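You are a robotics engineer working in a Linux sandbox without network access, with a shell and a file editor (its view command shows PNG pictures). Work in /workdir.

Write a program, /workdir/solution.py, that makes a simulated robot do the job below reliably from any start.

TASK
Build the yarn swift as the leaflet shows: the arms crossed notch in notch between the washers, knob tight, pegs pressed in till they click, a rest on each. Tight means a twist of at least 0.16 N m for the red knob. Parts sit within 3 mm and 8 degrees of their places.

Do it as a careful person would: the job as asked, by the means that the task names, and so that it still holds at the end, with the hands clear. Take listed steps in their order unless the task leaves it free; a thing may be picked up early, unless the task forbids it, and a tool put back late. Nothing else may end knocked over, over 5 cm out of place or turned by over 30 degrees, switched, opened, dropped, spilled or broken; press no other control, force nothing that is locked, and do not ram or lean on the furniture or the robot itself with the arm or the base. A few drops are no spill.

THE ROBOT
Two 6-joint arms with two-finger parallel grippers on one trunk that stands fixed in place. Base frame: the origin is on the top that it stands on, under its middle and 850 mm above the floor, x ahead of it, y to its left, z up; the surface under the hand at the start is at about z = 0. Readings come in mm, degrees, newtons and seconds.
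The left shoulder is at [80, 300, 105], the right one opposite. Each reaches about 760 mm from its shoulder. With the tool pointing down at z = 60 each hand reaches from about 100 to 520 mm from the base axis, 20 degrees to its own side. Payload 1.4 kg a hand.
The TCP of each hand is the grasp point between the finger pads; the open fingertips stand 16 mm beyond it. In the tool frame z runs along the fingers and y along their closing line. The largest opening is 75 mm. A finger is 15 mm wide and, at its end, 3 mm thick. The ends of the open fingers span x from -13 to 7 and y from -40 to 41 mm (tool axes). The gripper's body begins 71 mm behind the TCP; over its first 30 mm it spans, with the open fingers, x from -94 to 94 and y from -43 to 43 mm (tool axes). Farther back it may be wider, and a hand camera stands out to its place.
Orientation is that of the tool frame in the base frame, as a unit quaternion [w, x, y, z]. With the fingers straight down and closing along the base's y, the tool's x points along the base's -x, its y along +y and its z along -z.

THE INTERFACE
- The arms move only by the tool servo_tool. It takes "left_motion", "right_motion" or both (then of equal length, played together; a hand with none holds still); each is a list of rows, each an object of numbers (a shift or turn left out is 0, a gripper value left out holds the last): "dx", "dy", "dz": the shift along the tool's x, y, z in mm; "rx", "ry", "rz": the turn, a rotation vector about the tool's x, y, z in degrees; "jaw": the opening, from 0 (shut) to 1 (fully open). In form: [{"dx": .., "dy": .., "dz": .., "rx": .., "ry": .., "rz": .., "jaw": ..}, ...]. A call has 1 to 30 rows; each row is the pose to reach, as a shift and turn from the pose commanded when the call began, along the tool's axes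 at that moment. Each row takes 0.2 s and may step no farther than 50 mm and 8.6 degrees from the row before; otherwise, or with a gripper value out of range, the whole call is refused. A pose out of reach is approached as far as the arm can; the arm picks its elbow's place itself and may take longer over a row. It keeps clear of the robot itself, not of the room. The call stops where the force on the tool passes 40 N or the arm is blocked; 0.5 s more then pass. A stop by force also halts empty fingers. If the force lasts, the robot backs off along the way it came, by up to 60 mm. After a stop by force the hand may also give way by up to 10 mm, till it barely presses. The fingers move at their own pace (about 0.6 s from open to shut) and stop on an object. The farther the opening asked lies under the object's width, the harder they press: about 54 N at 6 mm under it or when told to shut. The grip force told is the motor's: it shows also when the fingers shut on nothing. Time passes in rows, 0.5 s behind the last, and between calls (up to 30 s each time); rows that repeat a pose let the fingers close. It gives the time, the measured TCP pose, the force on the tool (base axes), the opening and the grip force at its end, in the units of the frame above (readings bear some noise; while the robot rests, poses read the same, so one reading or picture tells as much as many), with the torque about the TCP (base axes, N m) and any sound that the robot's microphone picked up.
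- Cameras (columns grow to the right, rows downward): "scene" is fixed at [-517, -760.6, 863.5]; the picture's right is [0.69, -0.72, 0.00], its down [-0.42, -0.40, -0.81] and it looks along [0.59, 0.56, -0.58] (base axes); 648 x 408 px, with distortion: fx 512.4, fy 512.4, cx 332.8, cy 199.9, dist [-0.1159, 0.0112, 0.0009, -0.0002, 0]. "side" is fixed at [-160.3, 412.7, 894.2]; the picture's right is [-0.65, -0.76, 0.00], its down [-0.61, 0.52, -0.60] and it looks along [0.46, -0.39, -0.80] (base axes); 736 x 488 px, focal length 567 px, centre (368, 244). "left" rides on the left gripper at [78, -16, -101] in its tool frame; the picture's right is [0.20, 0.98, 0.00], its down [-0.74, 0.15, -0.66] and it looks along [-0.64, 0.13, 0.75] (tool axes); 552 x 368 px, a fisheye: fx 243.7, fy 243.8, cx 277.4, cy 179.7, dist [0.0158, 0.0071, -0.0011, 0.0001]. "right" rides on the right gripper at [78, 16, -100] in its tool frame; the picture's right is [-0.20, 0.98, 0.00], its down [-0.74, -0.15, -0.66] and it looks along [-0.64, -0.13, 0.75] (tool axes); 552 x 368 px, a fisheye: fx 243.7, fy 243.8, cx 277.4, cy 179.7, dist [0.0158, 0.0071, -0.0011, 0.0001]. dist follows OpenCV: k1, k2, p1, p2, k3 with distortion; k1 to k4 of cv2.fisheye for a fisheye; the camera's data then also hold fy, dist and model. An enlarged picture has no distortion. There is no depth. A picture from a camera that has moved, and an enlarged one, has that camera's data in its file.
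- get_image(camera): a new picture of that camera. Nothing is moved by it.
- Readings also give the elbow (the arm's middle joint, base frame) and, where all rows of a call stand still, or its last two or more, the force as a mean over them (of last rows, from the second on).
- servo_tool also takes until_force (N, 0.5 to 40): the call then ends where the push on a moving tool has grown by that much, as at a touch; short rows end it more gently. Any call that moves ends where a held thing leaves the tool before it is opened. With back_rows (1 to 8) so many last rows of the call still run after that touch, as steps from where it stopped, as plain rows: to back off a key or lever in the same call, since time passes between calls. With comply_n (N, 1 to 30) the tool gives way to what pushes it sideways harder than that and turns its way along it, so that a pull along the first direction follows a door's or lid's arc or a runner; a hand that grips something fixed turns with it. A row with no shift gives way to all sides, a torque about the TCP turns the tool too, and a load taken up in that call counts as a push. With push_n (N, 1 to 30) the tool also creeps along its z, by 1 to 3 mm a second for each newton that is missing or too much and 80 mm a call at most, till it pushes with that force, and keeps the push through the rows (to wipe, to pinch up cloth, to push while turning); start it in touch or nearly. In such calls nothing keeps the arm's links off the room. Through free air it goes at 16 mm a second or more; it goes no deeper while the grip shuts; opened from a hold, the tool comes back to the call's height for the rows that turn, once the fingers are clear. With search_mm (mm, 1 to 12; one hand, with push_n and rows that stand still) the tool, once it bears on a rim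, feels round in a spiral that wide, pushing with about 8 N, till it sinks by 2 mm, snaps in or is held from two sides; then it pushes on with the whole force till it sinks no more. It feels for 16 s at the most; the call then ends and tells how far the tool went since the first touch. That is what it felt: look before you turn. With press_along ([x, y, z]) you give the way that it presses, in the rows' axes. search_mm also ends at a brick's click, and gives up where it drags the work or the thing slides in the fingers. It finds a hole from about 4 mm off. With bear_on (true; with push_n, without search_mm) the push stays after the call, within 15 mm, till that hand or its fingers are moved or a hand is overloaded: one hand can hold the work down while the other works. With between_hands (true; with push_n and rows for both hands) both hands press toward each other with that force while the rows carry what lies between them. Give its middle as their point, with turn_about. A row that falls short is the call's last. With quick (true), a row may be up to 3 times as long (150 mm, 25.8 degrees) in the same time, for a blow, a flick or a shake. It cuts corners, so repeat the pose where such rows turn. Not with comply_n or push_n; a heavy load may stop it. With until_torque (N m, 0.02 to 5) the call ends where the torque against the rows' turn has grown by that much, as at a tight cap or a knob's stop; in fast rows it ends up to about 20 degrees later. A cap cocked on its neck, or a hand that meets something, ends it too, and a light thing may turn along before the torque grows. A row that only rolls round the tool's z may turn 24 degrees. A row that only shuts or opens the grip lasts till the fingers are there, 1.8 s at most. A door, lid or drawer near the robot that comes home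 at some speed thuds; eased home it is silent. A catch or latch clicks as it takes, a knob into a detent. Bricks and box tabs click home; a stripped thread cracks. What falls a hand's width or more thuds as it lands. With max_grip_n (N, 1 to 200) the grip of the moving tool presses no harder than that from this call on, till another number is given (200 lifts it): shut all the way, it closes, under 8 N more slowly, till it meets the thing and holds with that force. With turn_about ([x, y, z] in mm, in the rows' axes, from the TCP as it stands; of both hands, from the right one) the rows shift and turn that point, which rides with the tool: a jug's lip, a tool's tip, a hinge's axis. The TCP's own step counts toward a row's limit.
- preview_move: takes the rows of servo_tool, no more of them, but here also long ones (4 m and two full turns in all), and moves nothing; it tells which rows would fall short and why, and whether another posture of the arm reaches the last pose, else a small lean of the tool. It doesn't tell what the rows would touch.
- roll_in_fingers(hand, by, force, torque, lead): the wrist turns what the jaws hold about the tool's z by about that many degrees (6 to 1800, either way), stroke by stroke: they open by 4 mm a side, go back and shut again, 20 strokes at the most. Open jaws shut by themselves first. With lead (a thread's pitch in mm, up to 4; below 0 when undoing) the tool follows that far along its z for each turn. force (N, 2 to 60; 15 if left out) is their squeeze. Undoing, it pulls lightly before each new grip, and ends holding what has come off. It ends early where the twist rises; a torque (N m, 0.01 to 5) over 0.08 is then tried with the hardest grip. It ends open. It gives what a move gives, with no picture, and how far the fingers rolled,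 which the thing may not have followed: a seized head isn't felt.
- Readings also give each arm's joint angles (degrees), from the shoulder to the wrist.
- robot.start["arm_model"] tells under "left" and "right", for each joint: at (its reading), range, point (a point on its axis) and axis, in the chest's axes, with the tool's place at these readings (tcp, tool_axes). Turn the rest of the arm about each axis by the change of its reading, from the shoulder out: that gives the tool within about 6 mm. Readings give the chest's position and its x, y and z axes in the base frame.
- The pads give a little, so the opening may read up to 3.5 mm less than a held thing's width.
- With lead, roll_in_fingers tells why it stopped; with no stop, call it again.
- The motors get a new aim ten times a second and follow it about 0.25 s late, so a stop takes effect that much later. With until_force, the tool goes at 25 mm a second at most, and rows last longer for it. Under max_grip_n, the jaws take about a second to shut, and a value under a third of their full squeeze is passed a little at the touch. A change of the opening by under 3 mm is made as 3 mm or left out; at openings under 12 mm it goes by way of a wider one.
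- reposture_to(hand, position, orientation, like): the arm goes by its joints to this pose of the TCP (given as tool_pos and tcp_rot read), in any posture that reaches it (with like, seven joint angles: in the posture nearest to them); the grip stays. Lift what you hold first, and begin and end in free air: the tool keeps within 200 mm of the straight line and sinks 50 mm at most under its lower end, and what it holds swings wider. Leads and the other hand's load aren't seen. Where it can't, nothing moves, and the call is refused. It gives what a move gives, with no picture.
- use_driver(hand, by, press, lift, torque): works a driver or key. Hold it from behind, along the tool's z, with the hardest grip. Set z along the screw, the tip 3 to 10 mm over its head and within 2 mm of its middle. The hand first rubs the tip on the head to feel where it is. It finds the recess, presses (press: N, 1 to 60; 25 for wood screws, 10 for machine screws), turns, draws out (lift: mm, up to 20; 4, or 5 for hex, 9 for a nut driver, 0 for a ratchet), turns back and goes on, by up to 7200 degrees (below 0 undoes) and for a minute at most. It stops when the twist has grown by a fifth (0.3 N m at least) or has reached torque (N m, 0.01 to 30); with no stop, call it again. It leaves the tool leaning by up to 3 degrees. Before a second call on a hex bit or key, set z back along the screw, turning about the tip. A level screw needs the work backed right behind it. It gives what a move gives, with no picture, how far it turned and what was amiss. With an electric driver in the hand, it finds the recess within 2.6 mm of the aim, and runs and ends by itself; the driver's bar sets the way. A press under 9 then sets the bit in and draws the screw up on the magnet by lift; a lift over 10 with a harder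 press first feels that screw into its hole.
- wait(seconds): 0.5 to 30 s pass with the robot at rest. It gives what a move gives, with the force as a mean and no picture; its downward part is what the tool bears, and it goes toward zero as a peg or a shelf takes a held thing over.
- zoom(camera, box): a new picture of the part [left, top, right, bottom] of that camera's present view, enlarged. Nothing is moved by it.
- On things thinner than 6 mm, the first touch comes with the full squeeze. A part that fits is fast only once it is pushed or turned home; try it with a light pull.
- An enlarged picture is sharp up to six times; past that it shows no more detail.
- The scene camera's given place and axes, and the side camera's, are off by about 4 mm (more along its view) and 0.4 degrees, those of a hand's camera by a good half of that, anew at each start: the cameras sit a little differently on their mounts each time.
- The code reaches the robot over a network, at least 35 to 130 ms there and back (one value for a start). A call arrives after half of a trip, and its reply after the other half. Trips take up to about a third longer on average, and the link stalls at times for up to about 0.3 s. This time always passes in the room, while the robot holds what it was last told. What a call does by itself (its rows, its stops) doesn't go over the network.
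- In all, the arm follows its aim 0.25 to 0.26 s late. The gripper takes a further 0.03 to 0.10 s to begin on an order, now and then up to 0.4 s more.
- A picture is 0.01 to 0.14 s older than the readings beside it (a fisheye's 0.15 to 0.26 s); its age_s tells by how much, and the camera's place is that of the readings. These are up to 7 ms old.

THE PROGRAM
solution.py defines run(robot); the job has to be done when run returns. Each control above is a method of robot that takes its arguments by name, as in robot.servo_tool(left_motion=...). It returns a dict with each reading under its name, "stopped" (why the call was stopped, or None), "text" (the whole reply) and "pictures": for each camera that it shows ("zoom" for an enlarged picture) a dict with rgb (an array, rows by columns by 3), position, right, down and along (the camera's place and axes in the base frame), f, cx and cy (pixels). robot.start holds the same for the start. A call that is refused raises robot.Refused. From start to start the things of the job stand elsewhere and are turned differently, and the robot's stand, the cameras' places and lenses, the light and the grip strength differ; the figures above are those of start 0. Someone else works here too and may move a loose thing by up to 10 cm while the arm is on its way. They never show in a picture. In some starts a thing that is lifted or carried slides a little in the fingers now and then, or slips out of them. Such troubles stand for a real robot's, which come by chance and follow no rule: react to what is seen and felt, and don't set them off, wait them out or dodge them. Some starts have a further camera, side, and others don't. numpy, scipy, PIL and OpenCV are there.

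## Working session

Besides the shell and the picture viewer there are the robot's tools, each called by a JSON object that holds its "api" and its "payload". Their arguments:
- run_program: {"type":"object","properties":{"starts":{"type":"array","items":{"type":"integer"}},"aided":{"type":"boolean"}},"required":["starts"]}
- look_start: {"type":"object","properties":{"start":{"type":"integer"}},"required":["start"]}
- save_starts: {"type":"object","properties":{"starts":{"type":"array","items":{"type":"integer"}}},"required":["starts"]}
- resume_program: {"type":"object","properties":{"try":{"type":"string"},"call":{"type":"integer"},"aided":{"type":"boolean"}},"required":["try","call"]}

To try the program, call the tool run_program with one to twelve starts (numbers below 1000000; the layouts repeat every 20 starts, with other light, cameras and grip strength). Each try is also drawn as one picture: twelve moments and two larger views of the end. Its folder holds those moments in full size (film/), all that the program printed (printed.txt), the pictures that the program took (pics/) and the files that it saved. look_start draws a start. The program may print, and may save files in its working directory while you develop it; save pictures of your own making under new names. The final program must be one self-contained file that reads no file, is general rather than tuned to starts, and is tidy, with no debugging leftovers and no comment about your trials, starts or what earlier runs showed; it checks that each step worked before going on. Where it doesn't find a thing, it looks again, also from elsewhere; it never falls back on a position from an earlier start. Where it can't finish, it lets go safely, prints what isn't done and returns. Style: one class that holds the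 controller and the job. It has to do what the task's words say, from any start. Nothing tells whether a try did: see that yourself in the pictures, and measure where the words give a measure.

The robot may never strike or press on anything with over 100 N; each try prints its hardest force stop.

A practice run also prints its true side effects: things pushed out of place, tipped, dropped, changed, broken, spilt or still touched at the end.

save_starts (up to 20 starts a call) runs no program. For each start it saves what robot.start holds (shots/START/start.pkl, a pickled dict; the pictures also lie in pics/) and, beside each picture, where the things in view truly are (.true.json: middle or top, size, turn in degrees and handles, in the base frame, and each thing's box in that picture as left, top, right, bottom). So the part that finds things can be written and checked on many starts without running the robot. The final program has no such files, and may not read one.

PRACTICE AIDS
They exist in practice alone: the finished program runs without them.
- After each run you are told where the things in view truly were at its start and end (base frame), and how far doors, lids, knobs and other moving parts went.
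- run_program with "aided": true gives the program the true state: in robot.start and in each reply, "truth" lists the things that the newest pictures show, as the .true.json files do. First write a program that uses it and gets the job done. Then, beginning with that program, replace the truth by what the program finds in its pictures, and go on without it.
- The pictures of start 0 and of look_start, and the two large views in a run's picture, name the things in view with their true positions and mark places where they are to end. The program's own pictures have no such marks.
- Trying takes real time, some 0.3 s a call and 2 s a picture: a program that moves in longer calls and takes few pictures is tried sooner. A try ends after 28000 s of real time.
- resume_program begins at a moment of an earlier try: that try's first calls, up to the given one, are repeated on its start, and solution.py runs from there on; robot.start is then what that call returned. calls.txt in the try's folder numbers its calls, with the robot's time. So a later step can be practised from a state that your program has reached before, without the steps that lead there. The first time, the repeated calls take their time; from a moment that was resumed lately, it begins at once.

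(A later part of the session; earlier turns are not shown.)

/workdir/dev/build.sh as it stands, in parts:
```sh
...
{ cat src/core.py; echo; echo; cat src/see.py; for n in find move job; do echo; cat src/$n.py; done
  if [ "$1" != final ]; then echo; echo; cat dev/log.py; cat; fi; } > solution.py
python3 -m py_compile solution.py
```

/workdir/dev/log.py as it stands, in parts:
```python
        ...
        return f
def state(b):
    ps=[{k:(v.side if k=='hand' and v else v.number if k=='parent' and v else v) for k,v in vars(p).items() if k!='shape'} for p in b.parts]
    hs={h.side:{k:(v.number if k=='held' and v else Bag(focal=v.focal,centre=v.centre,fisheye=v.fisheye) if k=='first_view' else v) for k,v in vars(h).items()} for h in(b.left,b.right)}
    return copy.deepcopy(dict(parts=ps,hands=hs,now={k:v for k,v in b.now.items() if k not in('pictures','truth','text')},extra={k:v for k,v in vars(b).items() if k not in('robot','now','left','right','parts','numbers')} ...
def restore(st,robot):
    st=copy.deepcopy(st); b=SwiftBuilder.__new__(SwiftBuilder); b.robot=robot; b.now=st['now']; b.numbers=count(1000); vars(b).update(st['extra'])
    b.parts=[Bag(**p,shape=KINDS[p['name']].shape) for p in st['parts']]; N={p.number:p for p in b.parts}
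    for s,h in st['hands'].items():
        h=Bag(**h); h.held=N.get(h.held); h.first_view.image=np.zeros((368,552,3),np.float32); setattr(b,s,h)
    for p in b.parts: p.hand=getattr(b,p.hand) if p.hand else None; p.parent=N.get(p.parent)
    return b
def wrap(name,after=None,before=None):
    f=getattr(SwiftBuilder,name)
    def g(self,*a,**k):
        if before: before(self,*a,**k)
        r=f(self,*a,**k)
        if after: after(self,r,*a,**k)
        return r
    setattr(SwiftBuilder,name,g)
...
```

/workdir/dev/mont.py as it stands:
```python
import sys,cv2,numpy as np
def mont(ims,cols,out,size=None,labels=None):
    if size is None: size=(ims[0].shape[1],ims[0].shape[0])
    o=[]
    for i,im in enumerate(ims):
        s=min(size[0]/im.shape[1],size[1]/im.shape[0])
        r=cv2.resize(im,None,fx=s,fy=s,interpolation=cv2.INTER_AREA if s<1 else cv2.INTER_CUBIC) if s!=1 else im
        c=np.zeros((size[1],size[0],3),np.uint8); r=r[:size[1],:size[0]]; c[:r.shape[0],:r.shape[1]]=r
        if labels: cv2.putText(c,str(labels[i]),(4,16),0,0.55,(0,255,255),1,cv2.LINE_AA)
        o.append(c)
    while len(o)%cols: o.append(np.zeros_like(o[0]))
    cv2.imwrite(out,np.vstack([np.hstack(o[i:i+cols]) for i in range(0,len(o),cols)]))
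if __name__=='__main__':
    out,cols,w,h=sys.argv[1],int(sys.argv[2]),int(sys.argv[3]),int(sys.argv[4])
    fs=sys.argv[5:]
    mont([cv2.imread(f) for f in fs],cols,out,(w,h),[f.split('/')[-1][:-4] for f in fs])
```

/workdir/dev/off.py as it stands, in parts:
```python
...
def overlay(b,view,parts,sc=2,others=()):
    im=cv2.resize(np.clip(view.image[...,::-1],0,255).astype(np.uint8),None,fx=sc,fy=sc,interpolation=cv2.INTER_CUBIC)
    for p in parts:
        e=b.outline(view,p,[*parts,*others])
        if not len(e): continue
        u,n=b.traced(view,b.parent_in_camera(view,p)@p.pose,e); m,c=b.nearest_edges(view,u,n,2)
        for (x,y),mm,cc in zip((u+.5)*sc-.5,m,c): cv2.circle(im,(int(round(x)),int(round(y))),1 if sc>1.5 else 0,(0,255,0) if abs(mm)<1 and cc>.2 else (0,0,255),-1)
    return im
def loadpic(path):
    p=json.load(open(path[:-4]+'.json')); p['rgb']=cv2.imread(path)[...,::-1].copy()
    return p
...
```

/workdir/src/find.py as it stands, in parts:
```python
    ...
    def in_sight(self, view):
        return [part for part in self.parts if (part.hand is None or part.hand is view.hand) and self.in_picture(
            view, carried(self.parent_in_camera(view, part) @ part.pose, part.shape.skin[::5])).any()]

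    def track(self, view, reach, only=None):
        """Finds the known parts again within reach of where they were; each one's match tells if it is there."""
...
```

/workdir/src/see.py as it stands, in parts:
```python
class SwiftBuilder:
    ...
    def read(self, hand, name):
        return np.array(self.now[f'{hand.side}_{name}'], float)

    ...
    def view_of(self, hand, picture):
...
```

```bash
cd /workdir; cut -c1-220 runs/022_start0/log.txt | head -150; tail -5 runs/022_start0/calls.txt | cut -c1-300
```

```text
    slide 1 [-15.   0.  15.] short -2.3 lat [-2.4 -0.4] F [4.5 0.  1.1] T [-0.02 -0.06  0.  ] w 75.0 0.1
   travel 2 left [230. 300. 168.] yaw -0 lean 0 True err [-2.3  1.8 -0.5]
  calibrate left 1.00 [-1.3 -1.1  4.3]
    track 3 F 7  dar26/367 dar33/418 dar21/347 pal46/154 pal97/387 pal21/272
   discover missing [('dark arm', 1)]
   travel 4 left [230. 300. 168.] yaw -0 lean 0 True err [-2.8  1.8 -0.5]
    track 5 F 7  pal92/343 dar98/324 dar27/222 dar40/287 was83/160 was81/159 kno65/184 bas74/535[-4.4,-2.7,0.3]
   discover missing []
    track 5 F 7  pal92/343 dar95/448 was83/160 was81/160 kno64/184 bas72/648[-4.2,-2.8,0.3]
   discover missing []
    slide 6 [-15.   0.  15.] short -3.1 lat [-2.7  0.5] F [5.5 0.  1.5] T [ 0.01 -0.05  0.01] w 75.0 0.2
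   travel 7 right [ 230. -300.  168.] yaw -0 lean 0 True err [-2.  -2.2 -0.2]
  calibrate right 1.00 [ 1.1 -1.6  1.2]
   travel 9 right [ 230. -300.  168.] yaw -0 lean 0 True err [-2.3 -2.3 -0.5]
    track 10 F 7  bas75/845[-5.4,1.3,0.5] res85/251 res91/250 res98/250 res95/249 res29/259 res36/249 peg82/78 peg75/60 peg62/214 peg37/212
   discover missing [('peg', 1)]
    track 10 F 7  bas73/840[-4.1,1.3,0.5] res86/252 res92/250 res98/250 res95/250 peg80/82 peg83/87 peg79/68 peg80/83 peg63/214 peg60/211
   discover missing []
STEP 0 washer call 10 t 15.2
  plan washer 4.5 left [252.6 287.7   8.1] 25
   travel 11 left [248.7 285.5  66.1] yaw 30 lean 25 True err [-1.2 -0.  -0.2]
    track 12 F 10  pal94/393 dar98/385 was97/161 was98/160 kno65/101
   spot 12 True
    settle 15 off 0.6 trim [ 0.  -0.2 -0.2 -0.1  0.1  0.1]
    track 16 Z 4  was100/160[-0.6,0.9,-0.4]
    settle 17 off 0.5 trim [ 0.  -0.2 -0.2 -0.1  0.1  0.1]
    track 18 Z 4  was99/160[-0.6,0.9,-0.4]
   line_up 18 True
    slide 19 [  0.    0.  -15.5] short 0.2 lat [ 0.3 -0.6] F [-0.7 -1.3  2.3] T [0.06 0.04 0.03] w 49.9 0.1
    jaws 20 (0, 30) F [-0.5  0.4  5.6] T [-0.06  0.06  0.  ] w 31.0 26.7
    slide 21 [ 0.  0. 14.] short 0.8 lat [ 1.  -0.1] F [-1.3 -1.2 -2.5] T [ 0.03 -0.1   0.07] w 31.0 25.9
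    slide 22 [ 0.  0. 16.] short 2.4 lat [ 1.6 -0.1] F [-0.6 -1.4 -3.7] T [ 0.05 -0.11  0.05] w 31.0 26.6
   fetch 22 True
   travel 23 left [277.9 -15.2 132. ] yaw -53 lean 25 True err [-0.9 -1.6  2.1]
    track 24 F 10  pal83/54 *was98/118[1.,-2.,-0.4] bas79/614[-0.6,-1.5,0.6] res87/241 res36/216 peg59/220
   spot 24 True
    settle 25 off 0.4 trim [ 0.  -0.2 -0.2 -0.1  0.1  0.1]
    track 26 Z 4  *was99/117[2.5,0.6,0.4] bas88/424[2.4,-0.2,0.6]
    settle 30 off 0.3 trim [-0.1  0.3 -0.5  0.2  0.   0.1]
    track 31 Z 4  *was99/117[1.5,0.5,0.7] bas88/425[2.,0.1,0.3]
   line_up 31 True
    slide 32 [  0.    0.  -15.4] short 0.4 lat [ 0.5 -0.3] F [-0.8 -1.1  2.7] T [0.08 0.03 0.04] w 31.0 26.1
    slide 33 [ -0.5  -0.2 -41.2] short 1.5 lat [-0.5 -0.3] F [-0.2  0.   1.5] T [0.09 0.03 0.05] w 31.0 26.5
   insert 33 True
    jaws 34 (46,) F [-0.1 -0.5  2.6] T [0.07 0.03 0.01] w 45.9 0.1
    slide 35 [ 0.  0. 59.] short -1.7 lat [ 1.3 -0.5] F [-0.3 -0.5 -2.7] T [-0.1  -0.03  0.01] w 45.9 0.2
   put 35 True
    track 36 F 10  pal89/39 ^was96/142 bas78/541[2.2,-0.6,0.7] res86/241 res83/238 peg71/128
   spot 36 True
STEP 1 dark arm call 36 t 70.8
  plan dark arm 7.2 left [320.4 283.7   8. ] 25
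   travel 38 left [319.9 254.9  74. ] yaw -91 lean 25 True err [-2.3  0.6 -1.3]
    track 39 F 10  pal85/261 dar87/324 ^was85/81 kno69/193 bas71/355[-6.1,1.3,0.6]
   spot 39 True
    settle 40 off 1.0 trim [-0.1  0.3 -0.5  0.2  0.   0.1]
    track 41 Z 4  dar97/347[0.,,0.7,-0.2]
   line_up 41 True
    slide 42 [  0.    0.  -20.5] short -1.5 lat [0.8 1. ] F [ 0.7 -1.5  2.5] T [0.08 0.05 0.04] w 49.0 0.1
    jaws 43 (0, 200) F [ 0.2 -1.8  4.4] T [0.2  0.11 0.02] w 29.4 54.5
    slide 44 [ 0.  0. 14.] short -0.8 lat [1.1 1.3] F [-0.6  0.  -3.8] T [ 0.03 -0.05  0.03] w 29.4 54.3
    slide 45 [ 0.  0. 22.] short -1.1 lat [0.4 1.4] F [-0.6 -1.4 -3.5] T [ 0.05 -0.06  0.  ] w 29.4 54.3
   fetch 45 True
   travel 46 left [271.2 -46.7 134.2] yaw -105 lean 25 True err [-0.4  0.6 -1.2]
    track 47 F 10  *dar93/242[-1.,-0.9,3.7] bas63/97[-5.8,-4.7,0.4] peg42/61
   spot 47 True
    settle 49 off 0.6 trim [ 0.1  0.  -0.3  0.  -0.4 -0.1]
    track 50 Z 4  *dar91/159[-1.8,-0.9,3.3] bas79/91[-3.6,-6.5,0.5]
    settle 55 off 0.5 trim [-0.1 -1.  -0.1 -0.4 -0.2  0.1]
    track 56 Z 4  *dar91/158[1.,0.9,2.3] bas85/102[-0.1,-2.7,0.6]
    settle 61 off 1.0 trim [ 0.1 -1.  -0.2 -0.2 -0.1  0.3]
    track 62 Z 4  *dar94/161[-0.5,-1.3,2.8] ^was95/22 bas75/126[-0.8,-6.,,0.5]
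   line_up 62 True
    slide 63 [  0.    0.  -15.9] short 13.0 lat [-0.   0.2] F [ 1.5 -4.7  5.6] T [ 0.2  -0.01  0.03] w 29.4 54.2
    slide 64 [ 0.   0.  20.9] short 11.2 lat [0.5 0.6] F [-4.1  4.1 -3.9] T [-0.1   0.03  0.04] w 29.4 53.8
   insert 64 False
   travel 65 left [277.4 -52.5 133.9] yaw -105 lean 25 True err [ 1.3  0.1 10.1]
    track 66 F 10  *dar93/240[-2.2,-3.,,2.9] ^was79/29 bas81/111[-2.5,-7.2,0.6] peg42/118
   spot 66 True
    settle 68 off 0.4 trim [-0.  -1.  -0.2 -0.1 -0.1 -0.1]
    track 69 Z 4  *dar91/158[-0.6,-2.1,4.2] bas69/126[-1.5,-9.,,0.5]
    settle 73 off 0.2 trim [ 0.1 -0.9 -0.4 -0.2 -0.1  0.3]
    track 74 Z 4  *dar95/161[-4.3,-5.2,4.1] ^was100/22 bas73/125[-4.6,-10.8,,0.6]
    settle 79 off 0.5 trim [ 0.  -0.8 -0.4 -0.1  0.   0.3]
    track 80 Z 4  *dar95/158[-2.,-3.8,3.1] bas76/121[-2.7,-10.2,,0.6]
    settle 83 off 0.3 trim [-0.  -0.9 -0.3 -0.1 -0.1  0.2]
    track 84 Z 4  *dar91/158[-2.3,-4.,,4.2] bas71/121[-2.6,-12.5,,0.5]
    settle 86 off 0.4 trim [-0.1 -0.8 -0.4 -0.1 -0.3 -0.3]
    track 87 Z 4  *dar94/158[-4.,-6.6,5.,] ^was91/24 bas78/122[-4.6,-12.,,0.5]
   line_up 87 True
    slide 88 [  0.   0. -15.] short 13.9 lat [ 0.2 -0.4] F [ 3.5 -3.5  6.3] T [ 0.21  0.05 -0.06] w 29.4 54.2
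    slide 89 [ 0.  0. 20.] short 6.7 lat [-0.7  0.9] F [-3.1  3.2 -4.2] T [-0.08 -0.05 -0.03] w 29.4 53.2
   insert 89 False
   travel 90 left [273.1 -58.8 133.8] yaw -105 lean 26 True err [-1.7  0.2  9.1]
    track 91 F 10  *dar90/241[-4.5,-7.1,3.3] bas85/109[-4.3,-13.3,,0.5] peg56/122
   spot 91 True
    settle 95 off 0.6 trim [ 0.  -0.9 -0.3 -0.2 -0.2  0.3]
    track 96 Z 4  *dar93/158[-2.7,-5.2,2.6] bas80/116[-2.,-9.8,0.6]
    settle 97 off 0.6 trim [ 0.  -0.9 -0.3 -0.2 -0.2  0.3]
    track 98 Z 4  *dar91/158[-2.,-6.6,4.7] bas67/120[-2.4,-14.,,0.4]
    settle 101 off 0.6 trim [ 0.1 -0.7 -0.6  0.1 -0.2 -0.1]
    track 102 Z 4  *dar93/160[-4.5,-9.5,4.8] ^was96/32 bas71/122[-5.5,-16.1,,0.5]
    settle 105 off 0.6 trim [ 0.  -0.9 -0.4 -0.1 -0.1  0.1]
    track 106 Z 4  *dar92/161[-2.8,-8.,,3.8] bas73/123[-2.9,-13.9,,0.6]
    settle 107 off 0.7 trim [ 0.  -0.9 -0.4 -0.1 -0.1  0.1]
    track 108 Z 4  *dar94/158[-5.6,-11.3,,5.,] ^was78/23 bas67/129[-6.3,-18.8,,0.6]
   line_up 108 True
    slide 109 [  0.   0. -16.] short 14.7 lat [-1.3  0.1] F [ 3.4 -3.   6.4] T [0.22 0.07 0.06] w 29.4 53.8
    slide 110 [ 0.  0. 21.] short 8.9 lat [-1.4  0.8] F [-2.6  4.7 -4.7] T [-0.03 -0.05  0.04] w 29.4 54.4
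   insert 110 False
   travel 111 left [271.6 -65.1 134. ] yaw -105 lean 26 True err [-2.  -1.5  5.3]
    track 112 F 10  *dar89/242[-5.5,-11.,,3.5] bas76/93[-4.4,-19.1,,0.5] peg63/124
   spot 112 True
    settle 113 off 0.4 trim [ 0.  -0.9 -0.4 -0.1 -0.1  0.1]
    track 114 Z 4  *dar96/158[-5.,-11.3,,5.1] ^was44/34 bas64/125[-5.5,-19.2,,0.4]
    settle 115 off 0.5 trim [ 0.  -0.9 -0.4 -0.1 -0.1  0.1]
    track 116 Z 4  *dar95/161[-5.2,-10.8,,5.8] ^was61/26 bas67/128[-4.8,-20.6,,0.4]
    settle 121 off 0.3 trim [ 0.  -0.6 -0.5 -0.2 -0.1 -0. ]
    track 122 Z 4  *dar94/159[-5.8,-11.6,,5.6] ^was95/22 bas76/121[-5.,-18.8,,0.6]
    settle 123 off 0.6 trim [ 0.  -0.6 -0.5 -0.2 -0.1 -0. ]
    track 124 Z 4  *dar92/160[-5.7,-11.4,,6.1] ^was56/30 bas64/129[-5.5,-21.5,,0.4]
    settle 129 off 1.8 trim [ 0.1 -0.5  0.  -0.4 -0.7 -0.1]
    track 130 Z 4  *dar79/157[-6.7,-14.5,,6.1] ^was67/28 bas67/124[-7.,-23.8,,0.5]
   line_up 130 True
    slide 131 [  0.   0. -16.] short 16.9 lat [0.8 1. ] F [ 4.9 -2.7  9.3] T [ 0.34 -0.05 -0.05] w 29.4 54.0
    slide 132 [ 0.  0. 21.] short 7.9 lat [-3.3 -1.3] F [-3.5  6.2 -4.2] T [-0.05 -0.05 -0.04] w 29.4 53.6
   insert 132 False
   travel 133 left [271.2 -69.3 134.4] yaw -104 lean 26 True err [-2.8 -0.6  5.3]
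    track 134 F 10  *dar93/243[-5.2,-12.4,,5.5] bas61/73[-6.3,-20.4,,0.5] peg58/137 peg66/42
   spot 134 True
    settle 136 off 0.6 trim [ 0.2 -0.4  0.1 -0.8  0.1 -0.1]
    track 137 Z 4  *dar92/158[-5.6,-13.2,,7.,] bas70/126[-6.,-24.5,,0.4]
    settle 139 off 0.6 trim [-0.1  0.1 -0.4 -0.2  0.1 -0.2]
    track 140 Z 4  *dar77/160[-4.1,-13.5,,5.1] ^was65/26 bas71/125[-4.2,-22.6,,0.6]
    settle 143 off 0.3 trim [ 0.   0.1 -0.4 -0.2 -0.3 -0.1]
    track 144 Z 4  *dar75/158[-6.2,-15.5,,5.3] bas55/120[-5.1,-24.9,,0.5]
    settle 146 off 0.6 trim [ 0.2 -0.1 -0.1 -0.4 -0.9  0.2]
    track 147 Z 4  *dar75/156[-6.,-15.4,,4.8] bas56/120[-4.9,-26.1,,0.6]
    settle 151 off 0.7 trim [ 0.  -0.2 -0.1 -0.6 -0.5 -0.1]
    track 152 Z 4  *dar74/158[-7.7,-16.,,6.5] ^was76/26 bas59/134[-7.4,-26.6,,0.4]
   line_up 152 True
    slide 153 [  0.    0.  -15.6] short 15.8 lat [-0.2 -0.3] F [ 3.5 -1.7  8.3] T [0.31 0.03 0.04] w 29.4 53.3
    slide 154 [ 0.   0.  20.6] short 5.8 lat [-0.5 -0.7] F [-5.5  5.4 -3.9] T [-0.09 -0.02  0.01] w 29.4 53.9
   insert 154 False
   travel 155 left [270.5 -72.6 134.1] yaw -104 lean 27 True err [-2. -2.  3.]
    track 156 F 10  *dar89/239[-7.8,-15.,,5.9] bas77/89[-7.6,-26.5,,0.5] peg68/127
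   spot 156 True
    settle 161 off 0.7 trim [-0.   0.   0.  -0.8  0.1 -0.2]
    track 162 Z 4  *dar78/155[-5.7,-15.9,,6.7] bas68/123[-5.5,-26.5,,0.4]
    settle 166 off 0.7 trim [ 0.1  0.2  0.2 -0.8 -0.  -0.2]
    track 167 Z 4  *dar79/156[-7.7,-17.9,,6.,] ^was73/23 bas67/134[-7.9,-27.9,,0.6]
210 455.6 s servo_tool
211 455.7 s get_image
212 460.6 s servo_tool
213 460.7 s get_image
214 464.9 s servo_tool
```

```bash
cd /workdir; cat >> dev/off.py <<'E'
_l=open('dev/log.py').read(); exec(_l[_l.index('def state('):_l.index('def wrap(')]); import copy,glob
def replay(run,n):
    """builder, view and truth just before picture n of a try is tracked"""
    e=[v for v in pickle.load(open(glob.glob(f'runs/{run}*/log.pkl')[0],'rb'))['views'] if v['n']==n][0]
    b=restore(e['state'],None); h=getattr(b,e['side']); d=h.doubt
    v=b.view_of(h,loadpic(glob.glob(f'runs/{run}*/pics/{n:03d}_*.png')[0])); h.doubt=d
    return b,v,e['truth']
def shown(run,ns,out='/tmp/v/m.png',cols=3,reach=None):
    ims=[]
    for n in ns:
        b,v,T=replay(run,n); b.track(v,reach or (4 if v.fisheye is None else 10)); im=overlay(b,v,[p for p in b.in_sight(v) if p.seen],1,b.in_sight(v))
        c=np.zeros((552,552,3),np.uint8); c[:im.shape[0]]=im; cv2.putText(c,str(n),(5,20),0,.7,(255,255,0),2); ims.append(c)
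    while len(ims)%cols: ims.append(ims[0]*0)
    cv2.imwrite(out,np.vstack([np.hstack(ims[i:i+cols]) for i in range(0,len(ims),cols)]))
E
cat > dev/show.py <<'E'
exec(open('/workdir/dev/off.py').read())
ns=[int(x) for x in sys.argv[2:]]
shown(sys.argv[1],ns,cols=min(3,len(ns)) if len(ns)!=4 else 2)
E
export OMP_NUM_THREADS=1; python3 dev/show.py 022 24 31 41 47 50 62
```

```text
Traceback (most recent call last):
  File "/workdir/dev/show.py", line 3, in <module>
    shown(sys.argv[1],ns,cols=min(3,len(ns)) if len(ns)!=4 else 2)
    ~~~~~^^^^^^^^^^^^^^^^^^^^^^^^^^^^^^^^^^^^^^^^^^^^^^^^^^^^^^^^^
  File "<string>", line 57, in shown
  File "<string>", line 52, in replay
IndexError: list index out of range
```

View /tmp/v/m.png

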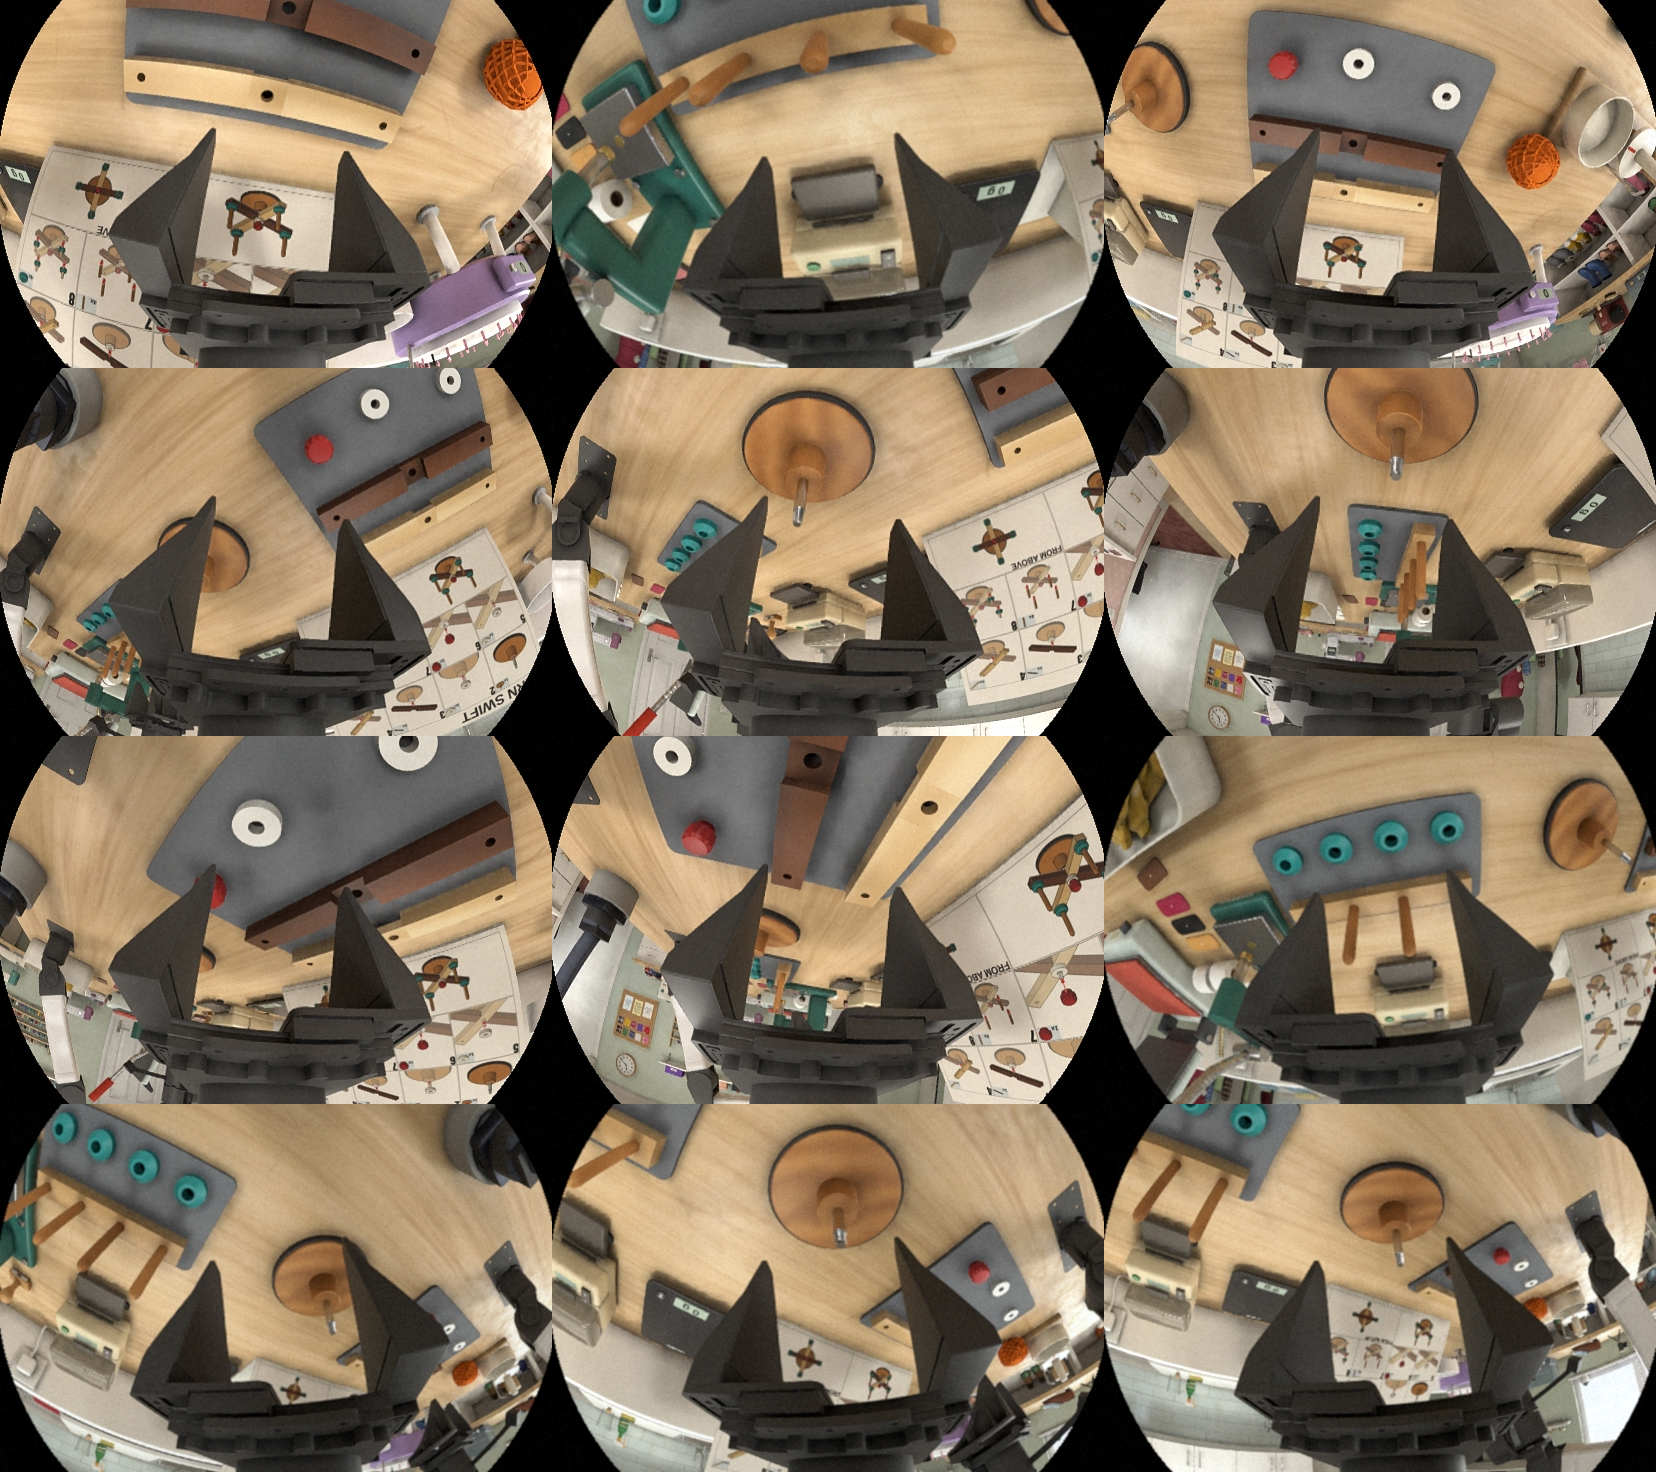

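```bash
cd /workdir; ls runs/022_start0/pics | grep png | head -30 | tr '\n' ' '; head -12 runs/022_start0/calls.txt; rm /tmp/v/m.png
```

```text
000_left.png 000_right.png 000_scene.png 000_side.png 003_zoom.png 006_left.png 010_zoom.png 012_right.png 015_left.png 020_zoom.png 023_zoom.png 031_left.png 033_zoom.png 040_zoom.png 047_left.png 051_left.png 054_zoom.png 062_left.png 066_zoom.png 074_zoom.png 082_zoom.png 087_left.png 091_zoom.png 097_zoom.png 105_zoom.png 110_zoom.png 113_zoom.png 118_left.png 124_zoom.png 126_zoom.png 1 1.2 s servo_tool
2 4.0 s servo_tool
3 4.1 s zoom
4 7.7 s servo_tool
5 7.8 s get_image
6 10.9 s servo_tool
7 13.6 s servo_tool
8 13.7 s zoom
9 15.2 s servo_tool
10 15.3 s get_image
11 19.7 s servo_tool
12 19.8 s get_image
```

```bash
cd /workdir; python3 - <<'E'
s=open('dev/off.py').read()
s=s.replace("""    e=[v for v in pickle.load(open(glob.glob(f'runs/{run}*/log.pkl')[0],'rb'))['views'] if v['n']==n][0]
""","""    d=glob.glob(f'runs/{run}*/log.pkl')[0]; V=pickle.load(open(d,'rb'))['views']; i=[v['n'] for v in V].index(n); e=V[i]
    P=sorted(glob.glob(d[:-7]+'pics/*.png'),key=lambda p:int(os.path.basename(p).split('_')[0]))[-len(V):]
""").replace("loadpic(glob.glob(f'runs/{run}*/pics/{n:03d}_*.png')[0])","loadpic(P[i])")
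open('dev/off.py','w').write(s)
E
export OMP_NUM_THREADS=1; python3 dev/show.py 022 24 31 41 47 50 62
```

```text
(no output)
```

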